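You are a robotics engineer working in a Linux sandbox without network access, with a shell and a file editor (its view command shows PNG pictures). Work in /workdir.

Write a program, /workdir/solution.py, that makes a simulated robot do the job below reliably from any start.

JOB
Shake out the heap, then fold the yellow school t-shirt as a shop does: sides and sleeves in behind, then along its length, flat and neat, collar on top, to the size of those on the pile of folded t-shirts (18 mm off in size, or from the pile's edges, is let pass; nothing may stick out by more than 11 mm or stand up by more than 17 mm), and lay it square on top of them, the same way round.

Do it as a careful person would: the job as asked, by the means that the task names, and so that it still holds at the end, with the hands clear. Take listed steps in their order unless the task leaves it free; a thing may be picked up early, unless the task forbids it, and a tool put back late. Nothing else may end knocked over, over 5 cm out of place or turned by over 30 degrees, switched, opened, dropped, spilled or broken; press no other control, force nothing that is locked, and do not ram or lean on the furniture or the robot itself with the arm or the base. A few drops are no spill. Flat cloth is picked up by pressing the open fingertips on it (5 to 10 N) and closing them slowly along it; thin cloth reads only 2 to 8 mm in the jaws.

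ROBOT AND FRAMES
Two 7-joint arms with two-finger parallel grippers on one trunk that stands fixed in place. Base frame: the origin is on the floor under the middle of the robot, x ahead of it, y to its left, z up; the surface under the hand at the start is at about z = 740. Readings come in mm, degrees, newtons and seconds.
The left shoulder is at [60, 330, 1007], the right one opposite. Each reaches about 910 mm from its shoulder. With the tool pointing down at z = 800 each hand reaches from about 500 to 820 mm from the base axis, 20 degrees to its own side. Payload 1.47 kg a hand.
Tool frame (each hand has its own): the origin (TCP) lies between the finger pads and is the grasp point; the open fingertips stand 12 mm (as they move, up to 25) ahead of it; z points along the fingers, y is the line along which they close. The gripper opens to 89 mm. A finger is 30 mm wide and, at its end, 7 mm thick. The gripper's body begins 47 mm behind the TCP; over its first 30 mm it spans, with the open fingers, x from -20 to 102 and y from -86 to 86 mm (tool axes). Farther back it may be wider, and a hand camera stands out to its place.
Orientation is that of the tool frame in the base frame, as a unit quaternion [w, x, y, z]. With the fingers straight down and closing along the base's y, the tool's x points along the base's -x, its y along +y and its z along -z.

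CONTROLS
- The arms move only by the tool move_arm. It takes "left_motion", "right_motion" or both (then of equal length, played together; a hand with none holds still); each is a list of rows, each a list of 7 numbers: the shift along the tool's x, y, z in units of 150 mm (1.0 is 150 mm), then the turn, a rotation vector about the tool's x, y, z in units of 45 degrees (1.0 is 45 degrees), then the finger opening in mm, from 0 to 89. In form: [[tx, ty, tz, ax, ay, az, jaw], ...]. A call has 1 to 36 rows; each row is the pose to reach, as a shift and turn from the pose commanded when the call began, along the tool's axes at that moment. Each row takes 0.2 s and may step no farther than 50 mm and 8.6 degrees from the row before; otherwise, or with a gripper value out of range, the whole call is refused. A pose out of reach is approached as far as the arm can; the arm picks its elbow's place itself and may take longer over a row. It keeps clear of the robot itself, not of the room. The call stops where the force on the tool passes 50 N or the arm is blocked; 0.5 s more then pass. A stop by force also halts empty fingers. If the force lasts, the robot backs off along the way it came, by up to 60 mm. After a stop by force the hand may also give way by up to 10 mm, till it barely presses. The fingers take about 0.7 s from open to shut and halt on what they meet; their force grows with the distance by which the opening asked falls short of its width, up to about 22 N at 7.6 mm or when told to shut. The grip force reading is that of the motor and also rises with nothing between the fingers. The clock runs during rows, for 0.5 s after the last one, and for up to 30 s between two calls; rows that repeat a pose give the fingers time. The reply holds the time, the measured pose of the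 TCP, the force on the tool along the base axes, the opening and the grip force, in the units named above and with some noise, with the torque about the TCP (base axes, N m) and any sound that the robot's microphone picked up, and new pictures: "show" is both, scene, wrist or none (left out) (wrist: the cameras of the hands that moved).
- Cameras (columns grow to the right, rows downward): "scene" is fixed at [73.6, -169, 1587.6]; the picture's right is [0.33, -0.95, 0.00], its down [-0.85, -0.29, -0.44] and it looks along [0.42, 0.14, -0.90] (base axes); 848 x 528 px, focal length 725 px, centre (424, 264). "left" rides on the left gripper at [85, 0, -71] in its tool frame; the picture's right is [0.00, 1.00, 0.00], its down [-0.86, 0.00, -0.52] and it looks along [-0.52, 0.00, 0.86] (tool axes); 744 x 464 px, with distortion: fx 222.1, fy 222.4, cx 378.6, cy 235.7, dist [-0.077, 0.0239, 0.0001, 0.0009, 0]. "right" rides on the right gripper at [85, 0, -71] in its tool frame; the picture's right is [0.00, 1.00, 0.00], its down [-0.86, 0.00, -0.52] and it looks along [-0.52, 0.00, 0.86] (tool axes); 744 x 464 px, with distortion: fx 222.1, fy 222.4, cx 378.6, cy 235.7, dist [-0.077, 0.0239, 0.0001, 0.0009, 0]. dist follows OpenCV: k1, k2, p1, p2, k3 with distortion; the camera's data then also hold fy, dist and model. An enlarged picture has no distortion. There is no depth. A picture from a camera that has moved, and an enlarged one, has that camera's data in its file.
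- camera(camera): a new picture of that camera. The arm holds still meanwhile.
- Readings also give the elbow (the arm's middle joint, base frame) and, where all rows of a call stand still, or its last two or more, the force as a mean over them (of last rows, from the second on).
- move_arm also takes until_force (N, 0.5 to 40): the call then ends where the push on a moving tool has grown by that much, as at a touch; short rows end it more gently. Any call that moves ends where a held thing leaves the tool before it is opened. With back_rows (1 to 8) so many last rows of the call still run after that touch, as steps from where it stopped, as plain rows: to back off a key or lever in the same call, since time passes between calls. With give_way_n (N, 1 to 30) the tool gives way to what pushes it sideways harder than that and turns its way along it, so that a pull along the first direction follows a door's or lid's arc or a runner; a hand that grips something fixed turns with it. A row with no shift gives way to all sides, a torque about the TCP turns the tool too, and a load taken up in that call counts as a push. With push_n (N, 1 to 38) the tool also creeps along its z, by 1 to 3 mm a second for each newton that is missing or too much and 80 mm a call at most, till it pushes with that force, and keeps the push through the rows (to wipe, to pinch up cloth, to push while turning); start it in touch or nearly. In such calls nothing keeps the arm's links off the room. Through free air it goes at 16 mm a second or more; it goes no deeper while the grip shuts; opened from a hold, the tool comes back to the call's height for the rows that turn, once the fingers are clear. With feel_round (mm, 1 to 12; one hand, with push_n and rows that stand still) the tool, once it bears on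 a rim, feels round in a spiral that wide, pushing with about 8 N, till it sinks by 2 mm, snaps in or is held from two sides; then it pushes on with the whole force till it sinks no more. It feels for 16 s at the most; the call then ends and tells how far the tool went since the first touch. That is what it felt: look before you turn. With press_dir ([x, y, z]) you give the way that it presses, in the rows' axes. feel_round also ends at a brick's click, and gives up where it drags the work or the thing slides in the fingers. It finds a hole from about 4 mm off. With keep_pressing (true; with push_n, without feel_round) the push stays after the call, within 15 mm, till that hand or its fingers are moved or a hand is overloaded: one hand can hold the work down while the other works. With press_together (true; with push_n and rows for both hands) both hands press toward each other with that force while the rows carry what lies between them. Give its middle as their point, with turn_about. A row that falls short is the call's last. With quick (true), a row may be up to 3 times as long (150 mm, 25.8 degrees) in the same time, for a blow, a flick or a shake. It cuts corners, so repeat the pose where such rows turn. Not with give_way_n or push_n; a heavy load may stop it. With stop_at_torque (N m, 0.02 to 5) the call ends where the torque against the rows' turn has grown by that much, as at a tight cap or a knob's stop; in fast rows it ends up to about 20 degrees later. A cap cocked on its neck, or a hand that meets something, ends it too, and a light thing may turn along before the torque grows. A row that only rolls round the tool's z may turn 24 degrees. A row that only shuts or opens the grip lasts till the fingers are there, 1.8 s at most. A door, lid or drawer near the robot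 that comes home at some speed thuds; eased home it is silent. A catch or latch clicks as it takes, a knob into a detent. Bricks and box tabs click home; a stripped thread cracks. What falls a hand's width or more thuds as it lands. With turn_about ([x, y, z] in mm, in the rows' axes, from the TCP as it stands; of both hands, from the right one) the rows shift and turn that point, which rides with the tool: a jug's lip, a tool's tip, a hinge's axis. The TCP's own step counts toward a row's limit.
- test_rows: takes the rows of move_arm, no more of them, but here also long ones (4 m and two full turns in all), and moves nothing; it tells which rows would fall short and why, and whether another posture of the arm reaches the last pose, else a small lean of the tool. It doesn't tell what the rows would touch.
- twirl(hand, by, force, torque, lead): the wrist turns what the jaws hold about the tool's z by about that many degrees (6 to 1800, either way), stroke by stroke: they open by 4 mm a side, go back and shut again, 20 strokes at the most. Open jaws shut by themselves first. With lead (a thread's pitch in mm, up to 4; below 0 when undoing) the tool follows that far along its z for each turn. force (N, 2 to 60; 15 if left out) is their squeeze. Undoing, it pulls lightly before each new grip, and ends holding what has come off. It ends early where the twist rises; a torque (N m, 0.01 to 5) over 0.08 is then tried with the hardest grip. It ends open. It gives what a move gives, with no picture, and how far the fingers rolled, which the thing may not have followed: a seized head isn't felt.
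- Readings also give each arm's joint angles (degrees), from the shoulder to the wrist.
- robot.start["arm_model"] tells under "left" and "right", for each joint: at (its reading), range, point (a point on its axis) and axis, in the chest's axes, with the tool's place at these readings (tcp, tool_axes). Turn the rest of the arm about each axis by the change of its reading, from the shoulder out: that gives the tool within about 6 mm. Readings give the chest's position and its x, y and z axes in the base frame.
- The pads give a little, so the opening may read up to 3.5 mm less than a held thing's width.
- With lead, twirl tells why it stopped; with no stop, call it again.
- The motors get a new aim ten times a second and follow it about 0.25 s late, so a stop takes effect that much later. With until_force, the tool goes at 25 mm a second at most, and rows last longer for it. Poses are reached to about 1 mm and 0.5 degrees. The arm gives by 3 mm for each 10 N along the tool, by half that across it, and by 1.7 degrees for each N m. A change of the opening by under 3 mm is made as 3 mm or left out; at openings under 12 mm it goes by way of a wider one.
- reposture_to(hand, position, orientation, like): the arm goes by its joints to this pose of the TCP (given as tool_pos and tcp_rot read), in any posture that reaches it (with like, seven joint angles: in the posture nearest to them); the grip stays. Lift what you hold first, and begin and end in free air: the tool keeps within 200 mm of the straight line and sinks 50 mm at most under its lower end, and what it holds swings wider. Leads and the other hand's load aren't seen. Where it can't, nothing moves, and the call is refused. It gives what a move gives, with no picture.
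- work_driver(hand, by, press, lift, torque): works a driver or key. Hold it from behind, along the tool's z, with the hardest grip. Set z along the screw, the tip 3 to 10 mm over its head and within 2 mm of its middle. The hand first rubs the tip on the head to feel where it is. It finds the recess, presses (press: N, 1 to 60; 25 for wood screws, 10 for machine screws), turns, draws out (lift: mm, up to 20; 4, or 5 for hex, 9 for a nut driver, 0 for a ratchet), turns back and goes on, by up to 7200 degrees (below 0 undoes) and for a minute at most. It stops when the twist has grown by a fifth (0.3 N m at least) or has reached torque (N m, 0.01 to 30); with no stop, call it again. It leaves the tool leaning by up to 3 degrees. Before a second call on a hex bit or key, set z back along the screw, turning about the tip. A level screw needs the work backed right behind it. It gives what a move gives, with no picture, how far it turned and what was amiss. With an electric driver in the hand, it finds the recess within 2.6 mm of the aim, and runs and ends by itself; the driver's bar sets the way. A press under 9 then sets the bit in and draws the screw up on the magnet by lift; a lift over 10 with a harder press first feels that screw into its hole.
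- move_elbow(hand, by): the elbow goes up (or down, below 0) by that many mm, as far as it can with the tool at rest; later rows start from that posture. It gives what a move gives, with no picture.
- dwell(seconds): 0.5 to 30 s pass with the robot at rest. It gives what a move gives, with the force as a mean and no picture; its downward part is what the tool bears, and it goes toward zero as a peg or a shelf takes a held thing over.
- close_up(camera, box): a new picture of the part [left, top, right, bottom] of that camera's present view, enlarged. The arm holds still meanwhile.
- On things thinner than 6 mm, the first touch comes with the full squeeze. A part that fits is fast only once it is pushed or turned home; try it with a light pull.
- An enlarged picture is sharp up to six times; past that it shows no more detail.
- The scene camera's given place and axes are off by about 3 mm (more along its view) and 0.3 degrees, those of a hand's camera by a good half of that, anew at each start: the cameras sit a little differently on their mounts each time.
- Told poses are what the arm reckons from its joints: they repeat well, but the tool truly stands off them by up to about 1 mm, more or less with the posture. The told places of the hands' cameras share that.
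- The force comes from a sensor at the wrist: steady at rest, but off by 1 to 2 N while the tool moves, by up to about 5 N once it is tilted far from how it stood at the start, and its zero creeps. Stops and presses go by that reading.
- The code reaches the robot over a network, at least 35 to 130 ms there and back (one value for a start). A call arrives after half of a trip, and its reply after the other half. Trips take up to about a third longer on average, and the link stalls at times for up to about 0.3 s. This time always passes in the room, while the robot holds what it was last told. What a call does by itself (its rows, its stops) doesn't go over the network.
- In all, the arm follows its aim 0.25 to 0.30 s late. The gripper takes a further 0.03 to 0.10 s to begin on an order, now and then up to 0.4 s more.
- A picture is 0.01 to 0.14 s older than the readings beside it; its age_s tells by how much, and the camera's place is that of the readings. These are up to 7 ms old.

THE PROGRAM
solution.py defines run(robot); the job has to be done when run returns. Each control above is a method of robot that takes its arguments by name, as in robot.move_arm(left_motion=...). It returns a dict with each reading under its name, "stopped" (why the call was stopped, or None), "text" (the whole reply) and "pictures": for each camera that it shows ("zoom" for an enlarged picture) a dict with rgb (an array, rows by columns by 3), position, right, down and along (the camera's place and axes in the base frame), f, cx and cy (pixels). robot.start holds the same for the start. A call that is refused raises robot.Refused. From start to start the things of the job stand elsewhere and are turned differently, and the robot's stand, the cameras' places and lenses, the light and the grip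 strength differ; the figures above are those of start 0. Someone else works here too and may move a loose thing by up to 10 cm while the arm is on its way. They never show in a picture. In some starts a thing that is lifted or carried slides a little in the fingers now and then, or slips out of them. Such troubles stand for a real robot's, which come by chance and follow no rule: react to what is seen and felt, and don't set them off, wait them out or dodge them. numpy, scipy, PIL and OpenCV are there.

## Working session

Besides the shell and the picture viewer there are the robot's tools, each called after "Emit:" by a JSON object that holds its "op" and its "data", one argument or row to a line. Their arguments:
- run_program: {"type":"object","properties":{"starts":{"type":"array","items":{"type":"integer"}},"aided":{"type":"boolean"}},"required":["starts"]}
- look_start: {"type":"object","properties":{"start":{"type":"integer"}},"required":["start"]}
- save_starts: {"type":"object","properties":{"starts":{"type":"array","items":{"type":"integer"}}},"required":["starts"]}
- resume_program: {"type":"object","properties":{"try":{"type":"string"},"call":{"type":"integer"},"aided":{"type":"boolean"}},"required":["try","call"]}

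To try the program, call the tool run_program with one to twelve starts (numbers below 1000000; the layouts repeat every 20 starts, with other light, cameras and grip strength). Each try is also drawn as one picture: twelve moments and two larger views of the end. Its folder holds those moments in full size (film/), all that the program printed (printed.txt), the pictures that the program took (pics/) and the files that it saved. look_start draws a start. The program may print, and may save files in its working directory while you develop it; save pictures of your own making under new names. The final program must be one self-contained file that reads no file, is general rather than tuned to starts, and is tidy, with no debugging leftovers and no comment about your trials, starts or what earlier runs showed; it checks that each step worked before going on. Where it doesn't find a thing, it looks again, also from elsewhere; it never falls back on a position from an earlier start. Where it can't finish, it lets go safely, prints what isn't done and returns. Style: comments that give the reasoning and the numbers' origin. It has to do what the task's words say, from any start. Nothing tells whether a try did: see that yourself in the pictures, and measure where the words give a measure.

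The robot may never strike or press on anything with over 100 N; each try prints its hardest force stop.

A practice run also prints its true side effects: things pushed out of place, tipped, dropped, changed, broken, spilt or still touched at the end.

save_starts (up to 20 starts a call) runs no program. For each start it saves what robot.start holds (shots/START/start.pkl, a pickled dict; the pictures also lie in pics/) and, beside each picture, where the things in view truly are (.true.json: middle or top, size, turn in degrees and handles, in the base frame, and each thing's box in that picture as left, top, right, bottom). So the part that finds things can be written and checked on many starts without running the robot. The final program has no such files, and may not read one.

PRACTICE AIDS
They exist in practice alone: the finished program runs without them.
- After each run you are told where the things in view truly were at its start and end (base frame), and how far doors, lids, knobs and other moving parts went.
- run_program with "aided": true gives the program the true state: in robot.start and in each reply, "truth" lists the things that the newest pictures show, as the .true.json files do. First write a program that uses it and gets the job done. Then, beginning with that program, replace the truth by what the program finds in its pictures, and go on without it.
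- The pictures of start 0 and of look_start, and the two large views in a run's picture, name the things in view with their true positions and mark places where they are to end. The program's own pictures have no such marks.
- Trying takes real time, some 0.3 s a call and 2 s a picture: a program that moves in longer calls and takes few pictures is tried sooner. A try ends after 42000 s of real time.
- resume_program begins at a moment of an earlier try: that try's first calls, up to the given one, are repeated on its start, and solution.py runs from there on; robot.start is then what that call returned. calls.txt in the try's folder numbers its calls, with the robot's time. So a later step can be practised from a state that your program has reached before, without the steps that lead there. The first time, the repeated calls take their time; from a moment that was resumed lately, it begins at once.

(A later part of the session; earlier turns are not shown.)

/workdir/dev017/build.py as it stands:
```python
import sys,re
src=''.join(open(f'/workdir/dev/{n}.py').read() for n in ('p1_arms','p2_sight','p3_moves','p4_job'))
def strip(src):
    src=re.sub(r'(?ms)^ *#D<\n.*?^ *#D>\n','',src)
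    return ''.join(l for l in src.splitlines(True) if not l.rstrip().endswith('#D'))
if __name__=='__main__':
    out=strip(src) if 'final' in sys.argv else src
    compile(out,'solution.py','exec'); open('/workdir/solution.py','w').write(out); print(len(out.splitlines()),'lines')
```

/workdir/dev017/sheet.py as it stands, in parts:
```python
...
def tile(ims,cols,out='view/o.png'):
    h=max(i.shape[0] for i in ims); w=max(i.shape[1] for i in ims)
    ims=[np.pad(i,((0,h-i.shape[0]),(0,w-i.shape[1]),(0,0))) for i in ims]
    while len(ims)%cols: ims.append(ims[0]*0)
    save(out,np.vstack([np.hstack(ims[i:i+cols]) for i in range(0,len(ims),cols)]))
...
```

```bash
cd /workdir; python dev/res.py 21 all sleeves,folded,placed 1.4 6 && ls -la view/o.png; for s in 84 85 86 87 88 89 90 91 92 93 94 95; do echo "== $s"; grep -hE "^(VAR|RESULT|SETBACK|EMPTY|BOUNCE|AGAIN|FELT|TOW)" runs/021_start$s/log.txt | cut -c1-220; done
```

```text
-rw-r--r-- 1 agent agent 2949748 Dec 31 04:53 view/o.png
== 84
VAR {'sleeve': 22, 'bow': 0.15}
BOUNCE hem
TOW 50 460 800 steer 43 stretch 0 entry 41 run 712
TOW 50 460 800 steer 43 stretch 0 entry 41 run 712
RESULT off [2.5, -6.9] turn -4.3 size [235.5, 218.9] bulge 3.9 edges 11.7 extent [-123.5, -119.5] [129.9, 109.6] pile [243.9, 215.6]
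== 85
VAR {'sleeve': 34, 'bow': 0.15}
BOUNCE hem
TOW 26 460 800 steer 67 stretch 0 entry 39 run 785
EMPTY tow ['right']
TOW 26 460 800 steer 65 stretch 0 entry 38 run 778
RESULT off [1.1, 6.3] turn 0.5 size [241.0, 222.2] bulge 8.7 edges 11.8 extent [-125.2, -109.2] [129.4, 120.2] pile [244.9, 216.8]
== 86
VAR {'sleeve': 22, 'bow': 0.19}
BOUNCE hemfold
TOW 26 460 800 steer 61 stretch 0 entry 34 run 775
TOW 26 460 800 steer 61 stretch 0 entry 34 run 775
RESULT off [3.4, -0.8] turn 0.4 size [231.8, 220.9] bulge 6.4 edges 10.1 extent [-118.3, -117.0] [124.8, 113.8] pile [241.6, 213.8]
== 87
VAR {'sleeve': 34, 'bow': 0.19}
BOUNCE sleevefold
EMPTY length ['right']
EMPTY length ['right']
TOW 26 620 800 steer 50 stretch 0 entry 46 run 876
TOW 26 620 800 steer 50 stretch 0 entry 46 run 876
RESULT off [3.4, -9.2] turn -2.5 size [233.5, 222.8] bulge 7.1 edges 14.0 extent [-123.2, -122.2] [128.7, 109.2] pile [245.4, 216.5]
FELT 48.3
== 88
VAR {'sleeve': 22, 'bow': 0.15}
BOUNCE hem
BOUNCE hem
== 89
VAR {'sleeve': 34, 'bow': 0.15}
BOUNCE hem
TOW 42 800 800 steer 48 stretch 0 entry 60 run 1010
EMPTY tow ['right']
TOW 42 620 800 steer 51 stretch 0 entry 56 run 978
RESULT off [0.1, -3.2] turn -2.3 size [235.3, 226.6] bulge 6.4 edges 10.8 extent [-123.4, -118.5] [127.8, 115.2] pile [244.9, 215.5]
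== 90
VAR {'sleeve': 22, 'bow': 0.19}
BOUNCE hem
BOUNCE hemfold
EMPTY length ['right']
TOW 26 800 800 steer 54 stretch 0 entry 53 run 1006
TOW 26 800 800 steer 54 stretch 0 entry 53 run 1006
RESULT off [-3.4, 1.3] turn -1.6 size [236.5, 225.0] bulge 7.7 edges 8.7 extent [-131.3, -113.8] [125.4, 117.0] pile [245.2, 216.6]
== 91
VAR {'sleeve': 34, 'bow': 0.19}
BOUNCE hem
BOUNCE hemfold
TOW 26 460 800 steer 62 stretch 0 entry 44 run 825
EMPTY tow ['right']
TOW 26 460 800 steer 61 stretch 0 entry 42 run 819
RESULT off [9.4, 2.7] turn -0.6 size [231.1, 221.4] bulge 10.8 edges 15.3 extent [-112.4, -115.7] [136.5, 118.5] pile [242.9, 215.1]
== 92
VAR {'sleeve': 22, 'bow': 0.15}
BOUNCE hemfold
BOUNCE hemfold
TOW 26 460 800 steer 64 stretch 0 entry 40 run 818
EMPTY tow ['right']
TOW 26 460 800 steer 63 stretch 0 entry 41 run 811
RESULT off [-3.2, 9.3] turn 1.2 size [242.6, 216.0] bulge 9.8 edges 13.6 extent [-130.5, -105.3] [125.9, 121.3] pile [243.9, 215.5]
== 93
VAR {'sleeve': 34, 'bow': 0.15}
BOUNCE hem
EMPTY length ['left']
TOW 26 620 80 steer 71 stretch 0 entry 27 run 756
TOW 26 620 80 steer 71 stretch 0 entry 27 run 756
RESULT off [0.8, 12.8] turn 4.7 size [238.6, 219.6] bulge 9.2 edges 17.4 extent [-119.5, -111.0] [123.9, 124.9] pile [242.9, 215.0]
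== 94
VAR {'sleeve': 22, 'bow': 0.19}
BOUNCE hem
TOW 26 800 460 steer 45 stretch 0 entry 48 run 609
TOW 26 800 460 steer 45 stretch 0 entry 48 run 609
RESULT off [7.9, -13.6] turn -6.6 size [226.8, 226.3] bulge 9.3 edges 23.6 extent [-122.8, -131.5] [135.2, 114.4] pile [244.0, 215.7]
== 95
VAR {'sleeve': 34, 'bow': 0.19}
BOUNCE hem
BOUNCE hem
```

View /workdir/view/o.png

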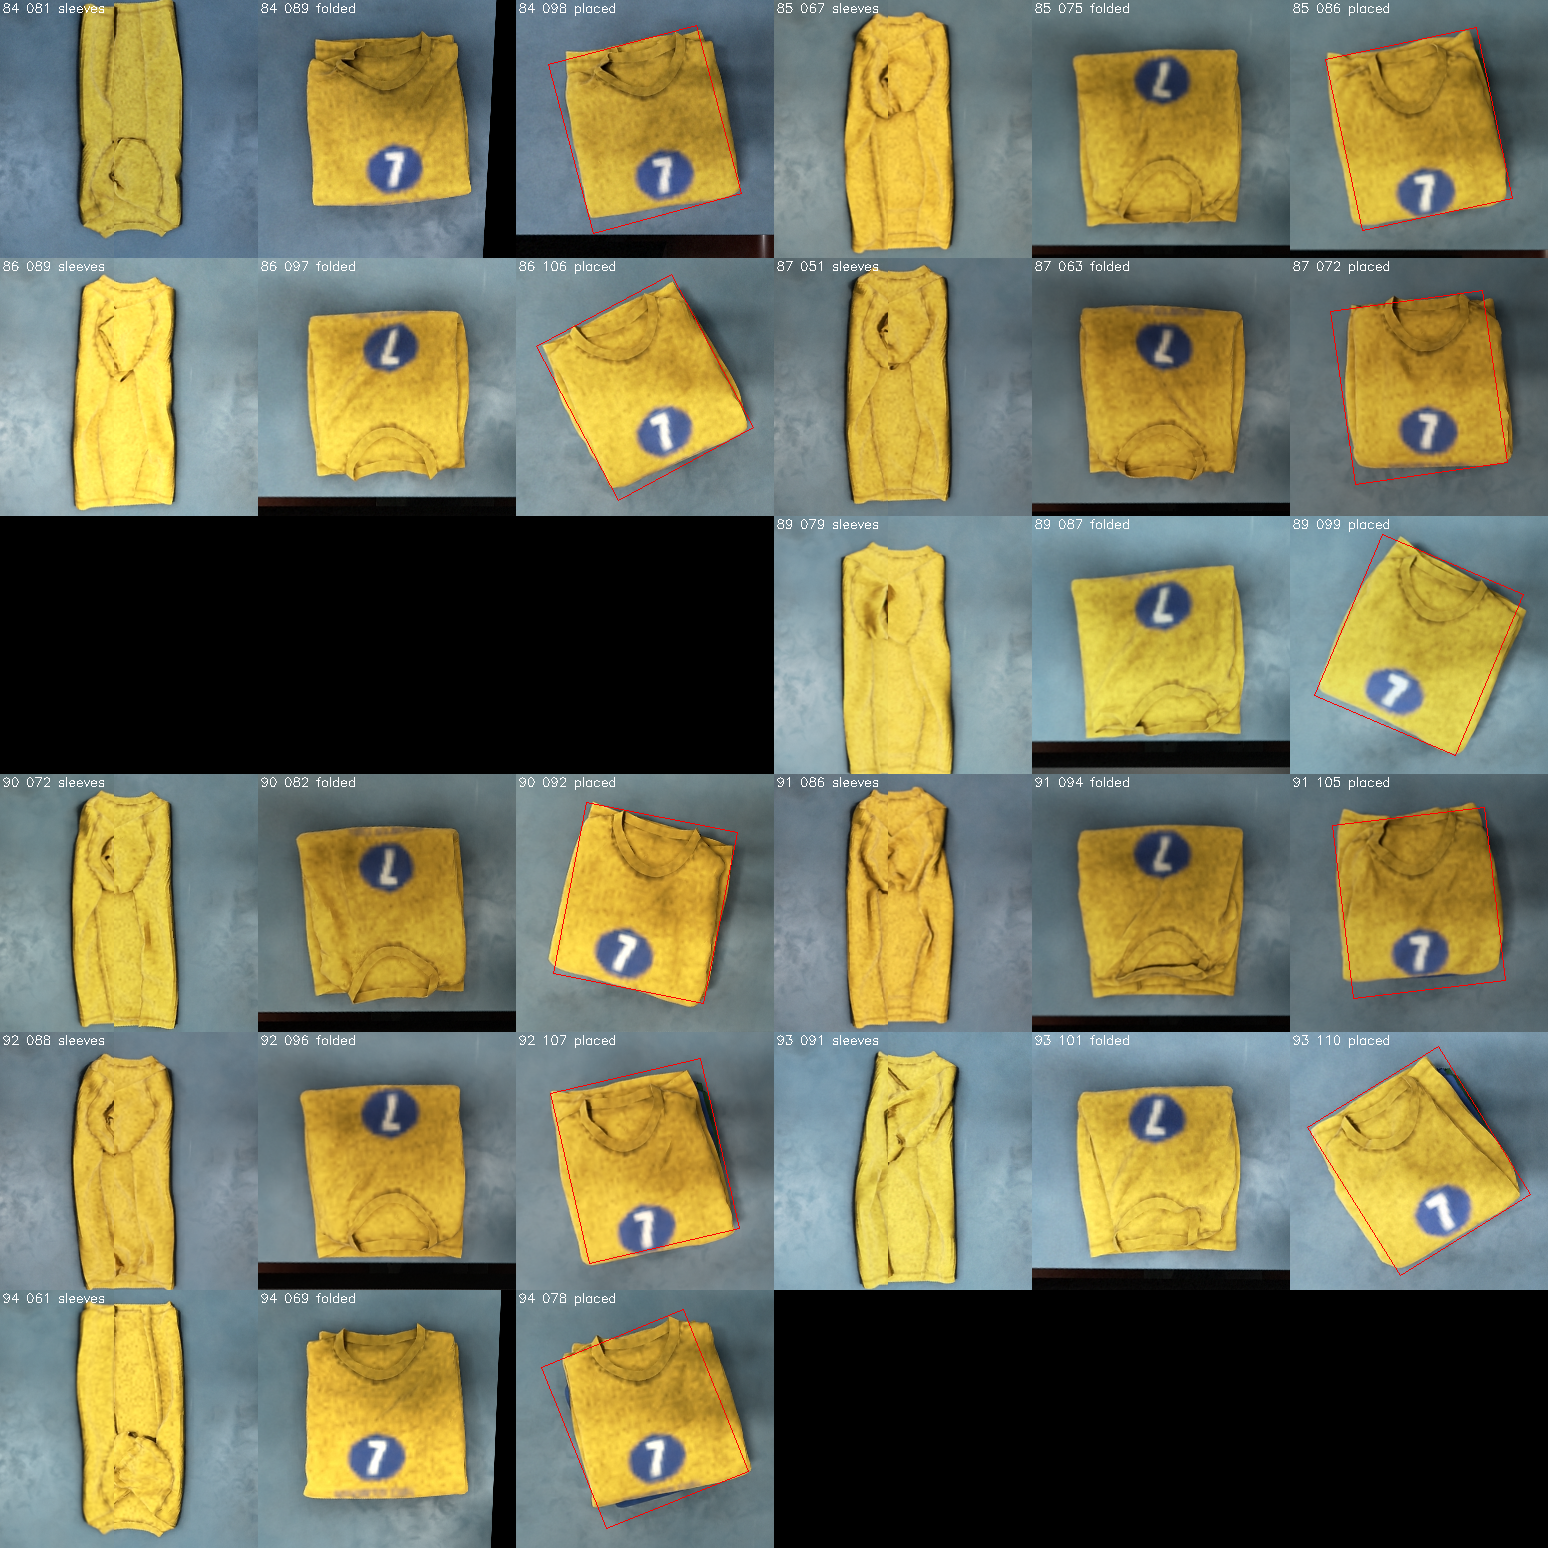

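```bash
cd /workdir; for s in 84 85 86 87 89 90 91 92 93 94; do echo "== $s"; grep -hE "^SNAP (folded|placed|stereo|sleeves)" runs/021_start$s/log.txt | sed -E 's/own .* neck//' | cut -c1-260; grep -h "^BLUE" runs/021_start$s/log.txt | tail -1; done
```

```text
== 84
SNAP sleeves n 81  [274.0, 32.0, 742.0] open 0.6 top 773.0 mid [494.0, 39.0, 747.0] corners [[748.0, 135.0, 753.0], [288.0, 135.0, 745.0], [281.0, -64.0, 744.0], [752.0, -54.0, 749.0]]
SNAP folded n 89  [748.0, 41.0, 756.0] open 0.3 top 779.0 mid [635.0, 38.0, 752.0] corners [[758.0, 141.0, 750.0], [529.0, 137.0, 757.0], [547.0, -77.0, 749.0], [764.0, -52.0, 744.0]]
SNAP placed n 98  [482.0, -442.0, 793.0] open 0.3 top 818.0 mid [370.0, -456.0, 791.0] corners [[481.0, -336.0, 791.0], [250.0, -373.0, 800.0], [289.0, -580.0, 799.0], [514.0, -525.0, 786.0]]
SNAP stereo n 100  [482.0, -442.0, 793.0] open 0.3 top 818.0 mid [370.0, -456.0, 791.0] corners [[481.0, -336.0, 791.0], [250.0, -373.0, 800.0], [289.0, -580.0, 799.0], [514.0, -525.0, 786.0]]
BLUE [375.0, -449.0, 771.0] 15.0
== 85
SNAP sleeves n 67  [725.0, 48.0, 742.0] open 0.6 top 775.0 mid [498.0, 46.0, 747.0] corners [[705.0, 124.0, 751.0], [237.0, 146.0, 743.0], [244.0, -58.0, 743.0], [707.0, -50.0, 750.0]]
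SNAP folded n 75  [238.0, 39.0, 751.0] open 0.3 top 780.0 mid [369.0, 40.0, 752.0] corners [[463.0, 155.0, 769.0], [232.0, 146.0, 742.0], [238.0, -64.0, 753.0], [473.0, -63.0, 753.0]]
SNAP placed n 86  [504.0, -390.0, 789.0] open 0.3 top 816.0 mid [379.0, -405.0, 792.0] corners [[500.0, -279.0, 792.0], [263.0, -315.0, 786.0], [300.0, -528.0, 794.0], [533.0, -478.0, 783.0]]
SNAP stereo n 88  [504.0, -390.0, 789.0] open 0.3 top 816.0 mid [379.0, -405.0, 792.0] corners [[500.0, -279.0, 792.0], [263.0, -315.0, 786.0], [300.0, -528.0, 794.0], [533.0, -478.0, 783.0]]
BLUE [394.0, -408.0, 771.0] 12.0
== 86
SNAP sleeves n 89  [712.0, 40.0, 742.0] open 0.5 top 773.0 mid [493.0, 49.0, 747.0] corners [[699.0, 138.0, 752.0], [237.0, 153.0, 746.0], [247.0, -52.0, 751.0], [700.0, -53.0, 745.0]]
SNAP folded n 97  [242.0, 44.0, 748.0] open 0.3 top 788.0 mid [361.0, 52.0, 752.0] corners [[461.0, 160.0, 754.0], [235.0, 155.0, 743.0], [246.0, -57.0, 747.0], [463.0, -50.0, 759.0]]
SNAP placed n 106  [614.0, -382.0, 788.0] open 0.3 top 813.0 mid [510.0, -431.0, 791.0] corners [[579.0, -281.0, 784.0], [378.0, -378.0, 786.0], [459.0, -571.0, 787.0], [667.0, -464.0, 780.0]]
SNAP stereo n 108  [614.0, -382.0, 788.0] open 0.3 top 813.0 mid [510.0, -431.0, 791.0] corners [[579.0, -281.0, 784.0], [378.0, -378.0, 786.0], [459.0, -571.0, 787.0], [667.0, -464.0, 780.0]]
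BLUE [515.0, -426.0, 771.0] 28.0
== 87
SNAP sleeves n 51  [730.0, 48.0, 742.0] open 0.6 top 776.0 mid [507.0, 50.0, 747.0] corners [[713.0, 137.0, 754.0], [248.0, 145.0, 750.0], [255.0, -53.0, 753.0], [713.0, -50.0, 755.0]]
SNAP folded n 63  [243.0, 47.0, 750.0] open 0.3 top 783.0 mid [370.0, 45.0, 752.0] corners [[248.0, 149.0, 748.0], [248.0, -54.0, 752.0], [471.0, -61.0, 754.0], [476.0, 150.0, 765.0]]
SNAP placed n 72  [637.0, -475.0, 786.0] open 0.3 top 814.0 mid [512.0, -475.0, 792.0] corners [[630.0, -366.0, 784.0], [410.0, -370.0, 788.0], [411.0, -586.0, 792.0], [639.0, -564.0, 784.0]]
SNAP stereo n 74  [637.0, -475.0, 786.0] open 0.3 top 814.0 mid [512.0, -475.0, 792.0] corners [[630.0, -366.0, 784.0], [410.0, -370.0, 788.0], [411.0, -586.0, 792.0], [639.0, -564.0, 784.0]]
BLUE [515.0, -463.0, 771.0] 8.0
== 89
SNAP sleeves n 79  [696.0, 43.0, 742.0] open 0.6 top 787.0 mid [472.0, 52.0, 748.0] corners [[671.0, 162.0, 754.0], [217.0, 148.0, 753.0], [220.0, -60.0, 753.0], [687.0, -41.0, 743.0]]
SNAP folded n 87  [220.0, 19.0, 760.0] open 0.3 top 783.0 mid [337.0, 44.0, 753.0] corners [[427.0, 162.0, 767.0], [209.0, 150.0, 751.0], [214.0, -68.0, 748.0], [448.0, -57.0, 757.0]]
SNAP placed n 99  [535.0, -503.0, 793.0] open 0.3 top 813.0 mid [419.0, -466.0, 792.0] corners [[370.0, -327.0, 794.0], [280.0, -520.0, 792.0], [481.0, -618.0, 780.0], [587.0, -437.0, 785.0]]
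SNAP stereo n 101  [535.0, -503.0, 793.0] open 0.3 top 813.0 mid [419.0, -466.0, 792.0] corners [[370.0, -327.0, 794.0], [280.0, -520.0, 792.0], [481.0, -618.0, 780.0], [587.0, -437.0, 785.0]]
BLUE [430.0, -466.0, 771.0] -23.0
== 90
SNAP sleeves n 72  [714.0, 42.0, 742.0] open 0.6 top 771.0 mid [489.0, 50.0, 747.0] corners [[699.0, 132.0, 754.0], [231.0, 142.0, 744.0], [235.0, -61.0, 752.0], [701.0, -50.0, 747.0]]
SNAP folded n 82  [228.0, 31.0, 757.0] open 0.3 top 787.0 mid [356.0, 43.0, 752.0] corners [[449.0, 162.0, 758.0], [228.0, 143.0, 742.0], [233.0, -65.0, 749.0], [456.0, -56.0, 754.0]]
SNAP placed n 92  [517.0, -555.0, 790.0] open 0.3 top 810.0 mid [396.0, -527.0, 791.0] corners [[327.0, -401.0, 786.0], [270.0, -611.0, 789.0], [490.0, -657.0, 782.0], [551.0, -461.0, 791.0]]
SNAP stereo n 94  [517.0, -555.0, 790.0] open 0.3 top 810.0 mid [396.0, -527.0, 791.0] corners [[327.0, -401.0, 786.0], [270.0, -611.0, 789.0], [490.0, -657.0, 782.0], [551.0, -461.0, 791.0]]
BLUE [408.0, -531.0, 771.0] -11.0
== 91
SNAP sleeves n 86  [721.0, 50.0, 742.0] open 0.6 top 776.0 mid [491.0, 50.0, 748.0] corners [[700.0, 136.0, 753.0], [234.0, 145.0, 743.0], [237.0, -53.0, 747.0], [687.0, -52.0, 745.0]]
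SNAP folded n 94  [277.0, 47.0, 765.0] open 0.3 top 781.0 mid [369.0, 49.0, 753.0] corners [[464.0, 160.0, 752.0], [231.0, 145.0, 742.0], [233.0, -54.0, 746.0], [469.0, -64.0, 753.0]]
SNAP placed n 105  [537.0, -443.0, 800.0] open 0.3 top 814.0 mid [414.0, -447.0, 792.0] corners [[549.0, -336.0, 783.0], [309.0, -344.0, 784.0], [323.0, -556.0, 790.0], [558.0, -527.0, 782.0]]
SNAP stereo n 107  [537.0, -443.0, 800.0] open 0.3 top 814.0 mid [414.0, -447.0, 792.0] corners [[549.0, -336.0, 783.0], [309.0, -344.0, 784.0], [323.0, -556.0, 790.0], [558.0, -527.0, 782.0]]
BLUE [418.0, -448.0, 771.0] 7.0
== 92
SNAP sleeves n 88  [705.0, 44.0, 742.0] open 0.5 top 775.0 mid [482.0, 49.0, 748.0] corners [[695.0, 123.0, 752.0], [224.0, 132.0, 742.0], [225.0, -57.0, 742.0], [684.0, -42.0, 752.0]]
SNAP folded n 96  [224.0, 31.0, 755.0] open 0.3 top 780.0 mid [347.0, 42.0, 753.0] corners [[433.0, 161.0, 749.0], [211.0, 137.0, 752.0], [212.0, -63.0, 752.0], [449.0, -59.0, 754.0]]
SNAP placed n 107  [505.0, -415.0, 792.0] open 0.3 top 816.0 mid [391.0, -445.0, 792.0] corners [[512.0, -316.0, 792.0], [271.0, -365.0, 794.0], [318.0, -575.0, 798.0], [545.0, -507.0, 785.0]]
SNAP stereo n 109  [505.0, -415.0, 792.0] open 0.3 top 816.0 mid [391.0, -445.0, 792.0] corners [[512.0, -316.0, 792.0], [271.0, -365.0, 794.0], [318.0, -575.0, 798.0], [545.0, -507.0, 785.0]]
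BLUE [412.0, -448.0, 771.0] 13.0
== 93
SNAP sleeves n 91  [706.0, 38.0, 742.0] open 0.5 top 790.0 mid [483.0, 34.0, 748.0] corners [[719.0, 96.0, 744.0], [229.0, 131.0, 753.0], [237.0, -71.0, 748.0], [683.0, -73.0, 751.0]]
SNAP folded n 101  [240.0, 35.0, 749.0] open 0.3 top 785.0 mid [359.0, 31.0, 754.0] corners [[445.0, 151.0, 749.0], [221.0, 130.0, 752.0], [232.0, -74.0, 744.0], [458.0, -67.0, 757.0]]
SNAP placed n 110  [504.0, -362.0, 788.0] open 0.3 top 815.0 mid [400.0, -418.0, 792.0] corners [[465.0, -259.0, 773.0], [269.0, -385.0, 780.0], [373.0, -564.0, 789.0], [570.0, -432.0, 785.0]]
SNAP stereo n 112  [504.0, -362.0, 788.0] open 0.3 top 815.0 mid [400.0, -418.0, 792.0] corners [[465.0, -259.0, 773.0], [269.0, -385.0, 780.0], [373.0, -564.0, 789.0], [570.0, -432.0, 785.0]]
BLUE [423.0, -424.0, 771.0] 32.0
== 94
SNAP sleeves n 61  [259.0, 33.0, 742.0] open 0.6 top 773.0 mid [479.0, 32.0, 747.0] corners [[733.0, 132.0, 742.0], [271.0, 126.0, 747.0], [263.0, -59.0, 746.0], [733.0, -49.0, 752.0]]
SNAP folded n 69  [735.0, 40.0, 747.0] open 0.3 top 775.0 mid [616.0, 35.0, 752.0] corners [[738.0, 132.0, 742.0], [513.0, 146.0, 762.0], [515.0, -73.0, 766.0], [731.0, -57.0, 765.0]]
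SNAP placed n 78  [619.0, -415.0, 789.0] open 0.3 top 811.0 mid [506.0, -443.0, 791.0] corners [[604.0, -318.0, 774.0], [380.0, -358.0, 799.0], [432.0, -577.0, 794.0], [645.0, -497.0, 781.0]]
SNAP stereo n 80  [619.0, -415.0, 789.0] open 0.3 top 811.0 mid [506.0, -443.0, 791.0] corners [[604.0, -318.0, 774.0], [380.0, -358.0, 799.0], [432.0, -577.0, 794.0], [645.0, -497.0, 781.0]]
BLUE [501.0, -429.0, 771.0] 22.0
```

```bash
cd /workdir; for s in 84 94 86 90 92 85 87 89 91 93; do echo "== $s $(grep -h ^VAR runs/021_start$s/log.txt)"; grep -hE "^(WIDTHS|GOAL)" runs/021_start$s/log.txt | cut -c1-200 | tr '\n' ' ' | sed 's/GOAL/|/g; s/\.[0-9]//g'; echo; grep -h ^BOX runs/021_start$s/log.txt | grep -vE "size \[2(2|0)[0-9]\.[0-9], 20[0-9]" | tail -3 | sed 's/\.[0-9]//g'; done; for s in 88 95; do echo "== $s"; grep -hE "^(FIT|FLAT|FACE)" runs/021_start$s/log.txt | cut -c1-200; done
```

```text
== 84 VAR {'sleeve': 22, 'bow': 0.15}
| [449, 155] [449, 49] | [449, -155] [449, -50] | [171, 186] [153, 1] | [178, -216] [155, 32] WIDTHS [(110, 101), (111, 100), (108, 105), (106, 106), (107, 107), (108, 108), (107, 108), (106, 105), (102, 100)] 
BOX [512, 37] 0 size [470, 210] out lo [12, 3] out hi [6, 4]
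BOX [648, 38] 4 size [231, 219] out lo [2, 3] out hi [5, 5]
BOX [381, -456] 9 size [235, 218] out lo [3, 2] out hi [3, 3]
== 94 VAR {'sleeve': 22, 'bow': 0.19}
| [451, 149] [451, 56] | [451, -149] [451, -55] | [188, 211] [164, -23] | [165, -199] [157, 10] WIDTHS [(104, 103), (103, 108), (102, 111), (102, 114), (107, 116), (110, 115), (111, 116), (105, 113), (100, 108)] 
BOX [493, 33] 1 size [471, 213] out lo [13, 3] out hi [9, 9]
BOX [622, 38] 2 size [232, 221] out lo [2, 3] out hi [10, 7]
BOX [512, -440] 14 size [226, 226] out lo [8, 2] out hi [9, 3]
== 86 VAR {'sleeve': 22, 'bow': 0.19}
| [447, -144] [447, -59] | [447, 148] [447, 55] | [169, -212] [156, 18] | [163, 224] [141, -37] WIDTHS [(97, 99), (100, 100), (101, 97), (104, 98), (105, 99), (106, 102), (109, 107), (106, 108), (103, 107)] 
BOX [475, 49] 179 size [468, 203] out lo [12, 5] out hi [7, 8]
BOX [352, 50] -178 size [224, 222] out lo [3, 3] out hi [10, 3]
BOX [516, -425] 27 size [231, 220] out lo [6, 5] out hi [5, 4]
== 90 VAR {'sleeve': 22, 'bow': 0.19}
| [451, -147] [451, -59] | [451, 152] [451, 54] | [169, -196] [166, 5] | [182, 217] [158, -29] WIDTHS [(94, 99), (102, 100), (107, 99), (112, 98), (113, 101), (112, 102), (113, 105), (110, 107), (104, 108)] 
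BOX [342, 47] -175 size [239, 223] out lo [4, 4] out hi [4, 2]
BOX [405, -530] 76 size [203, 227] out lo [3, 6] out hi [5, 2]
BOX [405, -527] -13 size [236, 225] out lo [7, 4] out hi [7, 2]
== 92 VAR {'sleeve': 22, 'bow': 0.15}
| [460, -146] [460, -59] | [460, 150] [460, 55] | [176, -197] [170, 5] | [178, 211] [156, -23] WIDTHS [(96, 90), (106, 98), (110, 96), (114, 92), (114, 92), (110, 97), (105, 103), (99, 103), (95, 101)] 
BOX [462, 50] -178 size [480, 200] out lo [13, 8] out hi [3, 7]
BOX [332, 44] -176 size [240, 218] out lo [2, 5] out hi [7, 2]
BOX [405, -439] 13 size [242, 216] out lo [7, 5] out hi [9, 3]
== 85 VAR {'sleeve': 34, 'bow': 0.15}
| [460, -150] [460, -57] | [460, 150] [460, 57] | [190, -199] [186, 6] | [179, 206] [163, -15] WIDTHS [(96, 98), (106, 102), (111, 102), (117, 101), (121, 103), (120, 104), (120, 108), (116, 108), (109, 105)] 
BOX [481, 47] -179 size [485, 216] out lo [9, 7] out hi [4, 4]
BOX [357, 41] -177 size [241, 227] out lo [2, 5] out hi [2, 2]
BOX [393, -402] 11 size [241, 222] out lo [6, 3] out hi [8, 2]
== 87 VAR {'sleeve': 34, 'bow': 0.19}
| [455, -147] [455, -58] | [455, 150] [455, 55] | [185, -202] [175, 14] | [185, 207] [165, -23] WIDTHS [(95, 105), (99, 107), (104, 105), (108, 102), (109, 105), (109, 107), (110, 108), (108, 108), (104, 108)] 
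BOX [492, 50] -179 size [478, 211] out lo [10, 3] out hi [5, 3]
BOX [362, 42] -179 size [234, 225] out lo [6, 4] out hi [6, 3]
BOX [521, -474] 4 size [233, 222] out lo [6, 3] out hi [7, 5]
== 89 VAR {'sleeve': 34, 'bow': 0.15}
| [449, -145] [449, -59] | [449, 154] [449, 50] | [164, -164] [165, -22] | [166, 181] [155, 1] WIDTHS [(119, 95), (121, 95), (120, 94), (120, 100), (121, 98), (119, 105), (113, 106), (110, 108), (111, 108)] 
BOX [324, 43] -176 size [226, 227] out lo [5, 7] out hi [6, 3]
BOX [426, -469] 64 size [201, 226] out lo [3, 5] out hi [6, 2]
BOX [428, -471] -26 size [235, 226] out lo [2, 3] out hi [6, 3]
== 91 VAR {'sleeve': 34, 'bow': 0.19}
| [447, -147] [447, -56] | [447, 154] [447, 49] | [191, -181] [184, -6] | [185, 190] [173, 1] WIDTHS [(96, 102), (102, 98), (104, 104), (109, 111), (109, 115), (108, 115), (106, 112), (106, 108), (105, 105)] 
BOX [479, 49] -179 size [478, 212] out lo [9, 2] out hi [5, 8]
BOX [358, 48] -178 size [235, 226] out lo [3, 5] out hi [3, 3]
BOX [431, -444] 5 size [231, 221] out lo [5, 7] out hi [10, 4]
== 93 VAR {'sleeve': 34, 'bow': 0.15}
| [452, -145] [452, -58] | [452, 149] [452, 55] | [153, -157] [164, -25] | [193, 193] [171, -15] WIDTHS [(70, 102), (79, 99), (88, 98), (95, 99), (100, 100), (105, 103), (104, 106), (101, 109), (97, 110)] 
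BOX [472, 31] 179 size [470, 198] out lo [11, 9] out hi [6, 5]
BOX [346, 34] -177 size [229, 220] out lo [2, 3] out hi [3, 6]
BOX [417, -413] 35 size [238, 219] out lo [6, 9] out hi [4, 2]
== 88
FIT {'top': (0.35, -26), 'body': (0.23, -26)} None []
FIT {'top': (0.68, -135), 'body': (0.35, -140)} None ['shake']
FIT {'top': (1.0, -138), 'body': (0.42, -137)} None ['shake', 'shake']
FIT {'top': (0.97, -180), 'body': (0.98, 176)} (346, 6, 173) ['shake', 'shake', 'top']
FLAT length 467.0 span -250.2 265.2 outside 3536.0 mid [477.5, 41.0]
FIT {'top': (0.56, 3), 'body': (0.83, 0)} (345, 8, 4) ['shake', 'shake', 'top', 'hem']
FIT {'top': (0.93, 177), 'body': (1.0, 179)} (346, 6, 177) ['shake', 'shake', 'top', 'hem', 'hem']
FLAT length 481.7 span -226.1 258.4 outside 1084.0 mid [486.4, 36.1]
FACE badge 3712.0 neck 0.0
FIT {'top': (0.51, 2), 'body': (0.49, 0)} (344, 13, 3) ['shake', 'shake', 'top', 'hem', 'hem', 'hem']
FIT {'top': (1.0, 179), 'body': (1.0, 179)} (337, 5, -180) ['shake', 'shake', 'top', 'hem', 'hem', 'hem', 'hem']
FLAT length 486.2 span -232.8 214.5 outside 944.0 mid [481.6, 32.7]
FACE badge 3776.0 neck 0.0
== 95
FIT {'top': (0.44, 27), 'body': (0.29, 27)} None []
FIT {'top': (0.35, -77), 'body': (0.58, -79)} (283, 10, 12) ['shake']
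FIT {'top': (0.72, 172), 'body': (0.28, -179)} (256, 4, -177) ['shake', 'hem']
FIT {'top': (0.33, -124), 'body': (0.05, 64)} (335, 6, 69) ['shake', 'hem', 'shake']
FIT {'top': (0.65, 176), 'body': (0.93, 177)} (310, 6, 177) ['shake', 'hem', 'shake', 'hem']
FIT {'top': (0.85, -1), 'body': (1.0, 0)} (337, 14, -1) ['shake', 'hem', 'shake', 'hem', 'hem']
FLAT length 483.2 span -215.1 188.6 outside 660.0 mid [500.3, 44.1]
FIT {'top': (0.7, -180), 'body': (0.97, 180)} (341, 5, -180) ['shake', 'hem', 'shake', 'hem', 'hem', 'hem']
FLAT length 489.7 span -176.6 223.3 outside 1320.0 mid [503.5, 43.6]
FIT {'top': (0.97, -2), 'body': (1.0, -1)} (345, 6, -1) ['shake', 'hem', 'shake', 'hem', 'hem', 'hem', 'hem']
FLAT length 485.4 span -215.3 201.2 outside 656.0 mid [494.6, 35.2]
FACE badge 2704.0 neck 0.0
```

```bash
cd /workdir; python dev/v.py 21 88,95 look 7 3 && ls -la view/o.png; cat dev/stereo.py
```

```text
-rw-r--r-- 1 agent agent 973970 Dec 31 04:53 view/o.png
import sys; sys.path.insert(0,'/workdir/dev')
from sheet import *
def height_map(pics,box,zs,s=1.5,win=9):
    """plane sweep; returns height, score, mask"""
    C=[];M=[]
    for z in zs:
        ims=[ortho(p,z,*box,s=s).astype('f4') for p in pics]
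        yel=[((np.minimum(i[...,0],i[...,1])-i[...,2])/(np.maximum(i[...,0],i[...,1])+12)>.3) for i in ims]
        g=[np.log(i[...,:2].mean(2)+10) for i in ims]
        g=[cv2.GaussianBlur(x,(0,0),1.2)-cv2.GaussianBlur(x,(0,0),5) for x in g]
        B=lambda x:cv2.GaussianBlur(x,(0,0),win/s)
        c=0;n=0
        for i in range(len(g)):
            for j in range(i):
                a=g[i]/np.sqrt(cv2.GaussianBlur(g[i]**2,(0,0),4)+1e-5); b=g[j]/np.sqrt(cv2.GaussianBlur(g[j]**2,(0,0),4)+1e-5)
                c=c+B(a*b)/np.sqrt(B(a*a)*B(b*b)+1e-9); n+=1
        C.append(c/n); M.append(np.all(yel,0))
    C=cv2.GaussianBlur(np.array(C).reshape(len(zs),-1),(1,5),1).reshape(len(zs),*C[0].shape); k=C.argmax(0)
    return np.array(zs)[k],C.max(0),np.take_along_axis(np.array(M),k[None],0)[0]
def show(H,S,M,lo,hi,thr=.3):
    im=cv2.applyColorMap(np.clip((H-lo)/(hi-lo)*255,0,255).astype('u1'),cv2.COLORMAP_JET)[...,::-1].copy(); im[(S<thr)]//=4
    for r in range(20,H.shape[0],28):
        for c in range(10,H.shape[1],28):
            if S[r,c]>thr and M[r,c]: cv2.putText(im,'%d'%(H[r,c]-lo),(c-8,r+4),0,.35,(0,0,0))
    return im
```

View /workdir/view/o.png

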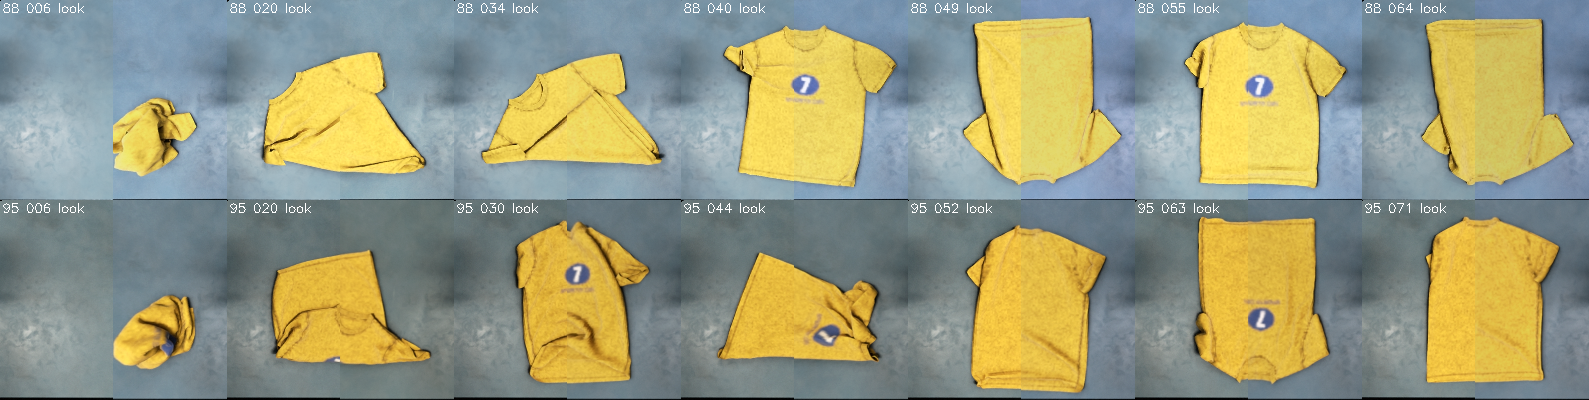

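```bash
cd /workdir; cat dev/v.py | head -40; cat > dev/t_big.py <<'E'
import sys; sys.path.insert(0,'/workdir/dev')
from sheet import *
ims=[]
for a in sys.argv[3:]:
    n,s,k=a.split(':'); f=glob.glob(f'runs/{int(n):03d}_start{s}/z_{int(k):03d}_*.png')[0]
    im=cv2.imread(f)[...,::-1]; w=int(sys.argv[2]); im=np.ascontiguousarray(cv2.resize(im,(w,int(w*im.shape[0]/im.shape[1])),interpolation=cv2.INTER_AREA)); cv2.putText(im,a,(2,12),0,.45,(255,255,255),1); ims.append(im)
tile(ims,int(sys.argv[1]))
E
ls runs/021_start88/z_*look* runs/021_start95/z_*look* | grep png | sed 's/.*start//' | tr '\n' ' '; python dev/t_big.py 3 600 21:88:49 21:88:50 21:88:64 21:88:65 21:95:52 21:95:71
```

```text
"""v.py RUN starts tagregex cols [scale]: tagged pictures, rectified (pairs merged)"""
import sys; sys.path.insert(0,'/workdir/dev')
from sheet import *
def shots(n,s,rx):
    fs=[f for f in sorted(glob.glob(f'runs/{n:03d}_start{s}/z_*.png')) if re.fullmatch(rx,os.path.basename(f).split('_')[2])]; out=[]
    for f in fs:
        k=int(os.path.basename(f).split('_')[1])
        if out and len(out[-1])==1 and out[-1][0].endswith('left.png') and f.endswith('right.png') and int(os.path.basename(out[-1][0]).split('_')[1])==k-1 and out[-1][0].split('_')[-2]==f.split('_')[-2]: out[-1].append(f)
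        else: out.append([f])
    return out
def draw(fs,sc,box=(200,800,-270,410),z=744):
    ims=[ortho(load(f),z,*box,s=sc) for f in fs]
    if len(ims)==2:
        m=[i[i.min(2)>0].mean(0) for i in ims]; ims[1]=np.clip(ims[1]*(m[0]/m[1]),0,255).astype('u1'); c=int((box[3]-70)/sc); im=np.hstack([ims[0][:,:c],ims[1][:,c:]])
    else: im=ims[0]
    im=np.ascontiguousarray(im); t=os.path.basename(fs[0]).split('_'); cv2.putText(im,fs[0].split('start')[1].split('/')[0]+' '+t[1]+' '+t[2],(2,12),0,.42,(255,255,255)); return im
if __name__=='__main__':
    n=int(sys.argv[1]); starts=[r.split('start')[1] for r in runs(n)] if sys.argv[2]=='all' else sys.argv[2].split(','); cols=int(sys.argv[4]); sc=float(sys.argv[5]) if len(sys.argv)>5 else 3.; ims=[]
    for s in starts:
        row=[draw(fs,sc) for fs in shots(n,s,sys.argv[3])]
        if cols>0: row=row[:cols]; row+=[np.zeros((5,5,3),'u1')]*(cols-len(row))
        ims+=row
    tile(ims,abs(cols))
88/z_006_look_left.png 88/z_007_look_right.png 88/z_020_look_left.png 88/z_021_look_right.png 88/z_034_look_left.png 88/z_035_look_right.png 88/z_040_look_left.png 88/z_041_look_right.png 88/z_049_look_left.png 88/z_050_look_right.png 88/z_055_look_left.png 88/z_056_look_right.png 88/z_064_look_left.png 88/z_065_look_right.png 88/z_070_look_left.png 88/z_071_look_right.png 95/z_006_look_left.png 95/z_007_look_right.png 95/z_020_look_left.png 95/z_021_look_right.png 95/z_030_look_left.png 95/z_031_look_right.png 95/z_044_look_left.png 95/z_045_look_right.png 95/z_052_look_left.png 95/z_053_look_right.png 95/z_063_look_left.png 95/z_064_look_right.png 95/z_071_look_left.png 95/z_072_look_right.png 95/z_080_look_left.png 95/z_081_look_right.png 
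```

View /workdir/view/o.png

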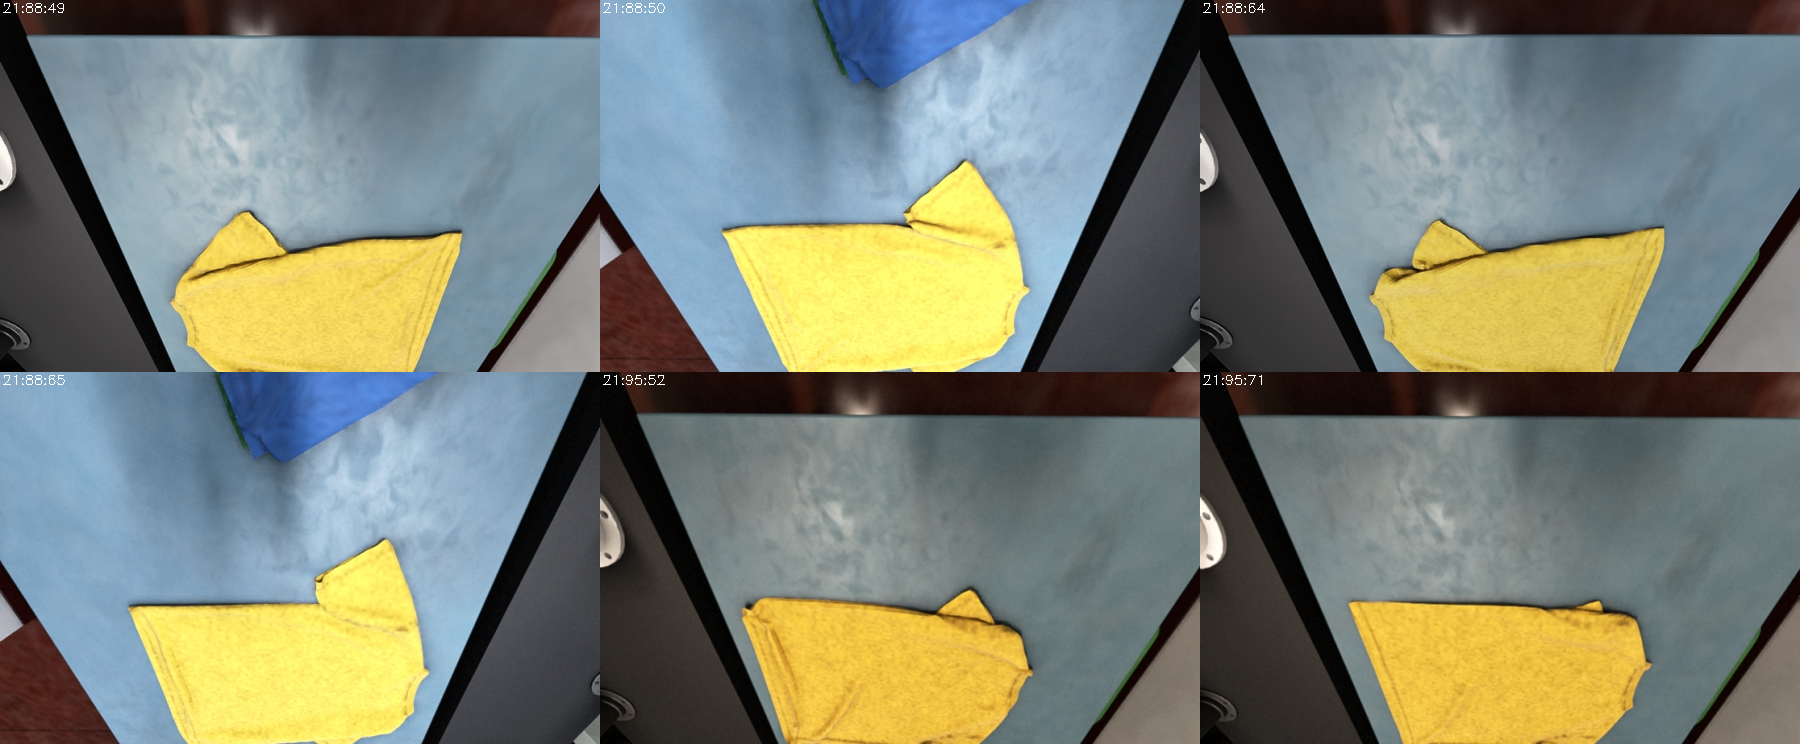

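```bash
cd /workdir; cat dev/t_tow.py; echo ------; cat dev/t_tow2.py; echo -----; grep -n -A14 "^own" runs/021_start84/log.txt | cut -c1-200 | head -60; tail -22 runs/021_start84/calls.txt | cut -c1-200
```

```text
import sys; sys.path.insert(0,'/workdir/dev')
from v import *
import build
g={}; exec(build.src,g); g['log']=lambda *a:INFO.append(a); Frame=g['Frame']; INFO=[]
class P(Frame):
    size=np.array([226.,202.]); covers=g['Pile'].covers
def cases(ns):
    for n in ns:
        for r in runs(n):
            L=open(r+'/log.txt').read()
            if 'RESULT' not in L: continue
            pre=L[:L.index('\nown ')]; f=lambda m:Frame([float(m[0]),float(m[1])],float(m[2]))
            rx=r'BOX \[(.*?), (.*?)\] (\S+)'; b=f(re.findall(rx,pre[pre.rindex('SNAP folded'):])[0]); m=re.findall(rx,pre)[-1]; p=P([float(m[0]),float(m[1])],float(m[2]))
            own=np.array(eval(re.search(r'\nown (.*)',L)[1])); res=re.findall(r'RESULT off (\[.*?\]) turn (\S+) size (\[.*?\])',L)[-1]
            B=re.findall(r'BLUE (\[.*?\]) (.*)',L); push=p.local(np.array(eval(B[-1][0]))[:2])-p.local(np.array(eval(B[0][0]))[:2])
            yield r[5:],b,p,own,res,push,re.search(r'HELD tow (.*)',L)[1]
if __name__=='__main__':
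    ims=[]
    for name,b,p,own,res,push,held in cases([int(a) for a in sys.argv[1:]]):
        pl,tu=g['plan_tow'](b,b.place(own),p); loc=p.local(pl); k=np.argmax(p.covers(pl)); rel=g['wrap'](b.angle+tu-p.angle)
        print(name,'I ' if abs(b.angle)>90 else 'II',round(p.angle),'enter',loc[k].round(),'rel',rel[[k,min(k+4,len(rel)-1),-4]].round(),'push',push.round(),'res',*res,held,*INFO[-1][1:])
        im=np.full((300,330,3),255,'u1'); px=lambda q:np.c_[(300-q[:,1])/3,(950-q[:,0])/3].round().astype('i4'); sq=np.array([[1,1],[1,-1],[-1,-1],[-1,1]])
        cv2.polylines(im,[px(p.place(sq*[122,107]))],True,(0,0,255),2); cv2.polylines(im,[px(pl)],False,(255,0,0)); cv2.line(im,(0,250),(330,250),(0,0,0))
        for i in range(len(pl)-1,-1,-5): fr=Frame(pl[i],b.angle+tu[i]); cv2.polylines(im,[px(fr.place(sq*[118,110]-own))],True,(200,160,0))
        cv2.putText(im,name,(2,280),0,.5,(0,0,0)); ims.append(im)
    tile(ims,5)
------
import sys; sys.path.insert(0,'/workdir/dev')
from t_tow import *
import time
ims=[]; seen=set()
for k in range(20):
    T=sum((json.load(open(x))['things'] for x in glob.glob(f'/workdir/shots/{k}/**/*.true.json',recursive=True)),[]); B=[t for t in T if 'blue' in t['name']][0]; p=P(B['centre'][:2],B['yaw']+90); out=f'{k} {p.origin} {p.angle:.0f}'
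    for b in (Frame((345,38),180),Frame((606,42),0)):
        own=np.array([-88,-86.]); t0=time.time(); pl,tu=g['plan_tow'](b,b.place(own),p); i=INFO[-1]; out+=f' | sw {i[1]} steer {i[5]} str {i[7]} entry {i[9]} run {i[11]}'
        if k in (0,2,3,4,13,16,18,9,6,7):
            im=np.full((260,330,3),255,'u1'); px=lambda q:np.c_[(300-q[:,1])/3,(900-q[:,0])/3].round().astype('i4'); sq=np.array([[1,1],[1,-1],[-1,-1],[-1,1]])
            cv2.polylines(im,[px(p.place(sq*[122,107]))],True,(0,0,255),2); cv2.polylines(im,[px(pl)],False,(255,0,0)); cv2.line(im,(0,233),(330,233),(0,0,0))
            for i in range(len(pl)-1,-1,-4): fr=Frame(pl[i],b.angle+tu[i]); cv2.polylines(im,[px(fr.place(sq*[118,110]-own))],True,(200,160,0))
            cv2.putText(im,str(k),(2,250),0,.5,(0,0,0)); ims.append(im)
    print(out)
print(time.time()-t0); tile(ims,4)
-----
240:own [-86.3, -82.0]
241-TOW 50 460 800 steer 43 stretch 0 entry 41 run 712
242-  #92 reposture t 200.8
243-PINCH tow [('right', [569.0, -50.0], -220, [5.0, 6.0])]
244-  #93 rows 3 t 202.2 dt 1.4 real 15 gap 459 
245-      right [550.4, -72.6, 772.7, -220.1, 5.2, 6.1, 52.0] off [-0.1, -0.0, 0.4] open 51.4 F [0.3, 0.5, 0.6]
246-PRESS tow [0.6]
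247-  #94 rows 7 t 204.7 dt 2.5 real 78 gap 453 
248-      right [567.0, -52.9, 770.9, -220.1, 5.2, 6.1, 0.0] off [0.7, -0.0, 1.4] open 6.3 F [0.4, 0.3, 3.1]
249-HELD tow [6.3]
250:own [-86.3, -82.0]
251-TOW 50 460 800 steer 43 stretch 0 entry 41 run 712
252-  #95 rows 28 t 211.0 dt 6.3 real 276 gap 430 
253-      right [305.1, -561.6, 817.6, -211.1, 0.0, 0.0, 0.0] off [0.1, 0.2, 0.7] open 5.9 F [1.6, 1.5, 2.1]
254-SNAP arrived n 96 own [[484.0, -400.0, 791.0], [492.0, -472.0, 788.0], [357.0, -438.0, 786.0], [385.0, -486.0, 793.0]] neck [482.0, -442.0, 791.0] open 0.3 top 818.0 mid [370.0, -457.0, 792.0] cor
255-  #97 rows 34 t 219.7 dt 8.7 real 273 gap 517 
256-      left [480.0, 450.0, 1120.0, 270.0, 0.0, -12.0, 89.0] off [0.1, -0.1, -0.4] open 88.5 F [-0.2, 0.2, -0.1]
257-      right [377.8, -440.8, 1100.0, -270.0, 0.0, 0.0, 89.0] off [-0.4, 0.1, 0.0] open 88.9 F [0.3, -0.1, -0.5]
258-SNAP placed n 98 own [[484.0, -399.0, 791.0], [492.0, -471.0, 787.0], [357.0, -438.0, 786.0], [385.0, -485.0, 793.0]] neck [482.0, -442.0, 793.0] open 0.3 top 818.0 mid [370.0, -456.0, 791.0] corn
259-BOX [381.9, -456.8] 9.6 size [235.5, 218.9] out lo [3.2, 2.0] out hi [3.9, 3.1]
260-FOLLOW [0.0, 0.0] 0.0 showing 0.0
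261-RESULT off [2.5, -6.9] turn -4.3 size [235.5, 218.9] bulge 3.9 edges 11.7 extent [-123.5, -119.5] [129.9, 109.6] pile [243.9, 215.6]
262-  #99 rows 1 t 220.9 dt 1.2 real 5 gap 528 
263-      right [507.8, -415.8, 1100.0, -270.0, 0.0, 0.0, 89.0] off [-1.2, -2.9, 2.1] open 88.9 F [-0.5, -1.0, 0.8]
264-SNAP stereo n 100 own [[484.0, -399.0, 791.0], [492.0, -471.0, 787.0], [357.0, -438.0, 786.0], [385.0, -485.0, 793.0]] neck [482.0, -442.0, 793.0] open 0.3 top 818.0 mid [370.0, -456.0, 791.0] cor
79 178.6 s close_up
80 182.2 s move_arm
81 182.4 s close_up
82 182.6 s close_up
83 185.2 s move_arm
84 188.1 s move_arm
85 191.1 s move_arm
86 191.3 s close_up
87 191.4 s close_up
88 195.2 s move_arm
89 195.3 s close_up
90 197.8 s move_arm
91 197.9 s close_up
92 200.8 s reposture_to
93 202.2 s move_arm
94 204.7 s move_arm
95 211.0 s move_arm
96 211.1 s close_up
97 219.7 s move_arm
98 219.8 s close_up
99 220.9 s move_arm
100 221.1 s close_up
```

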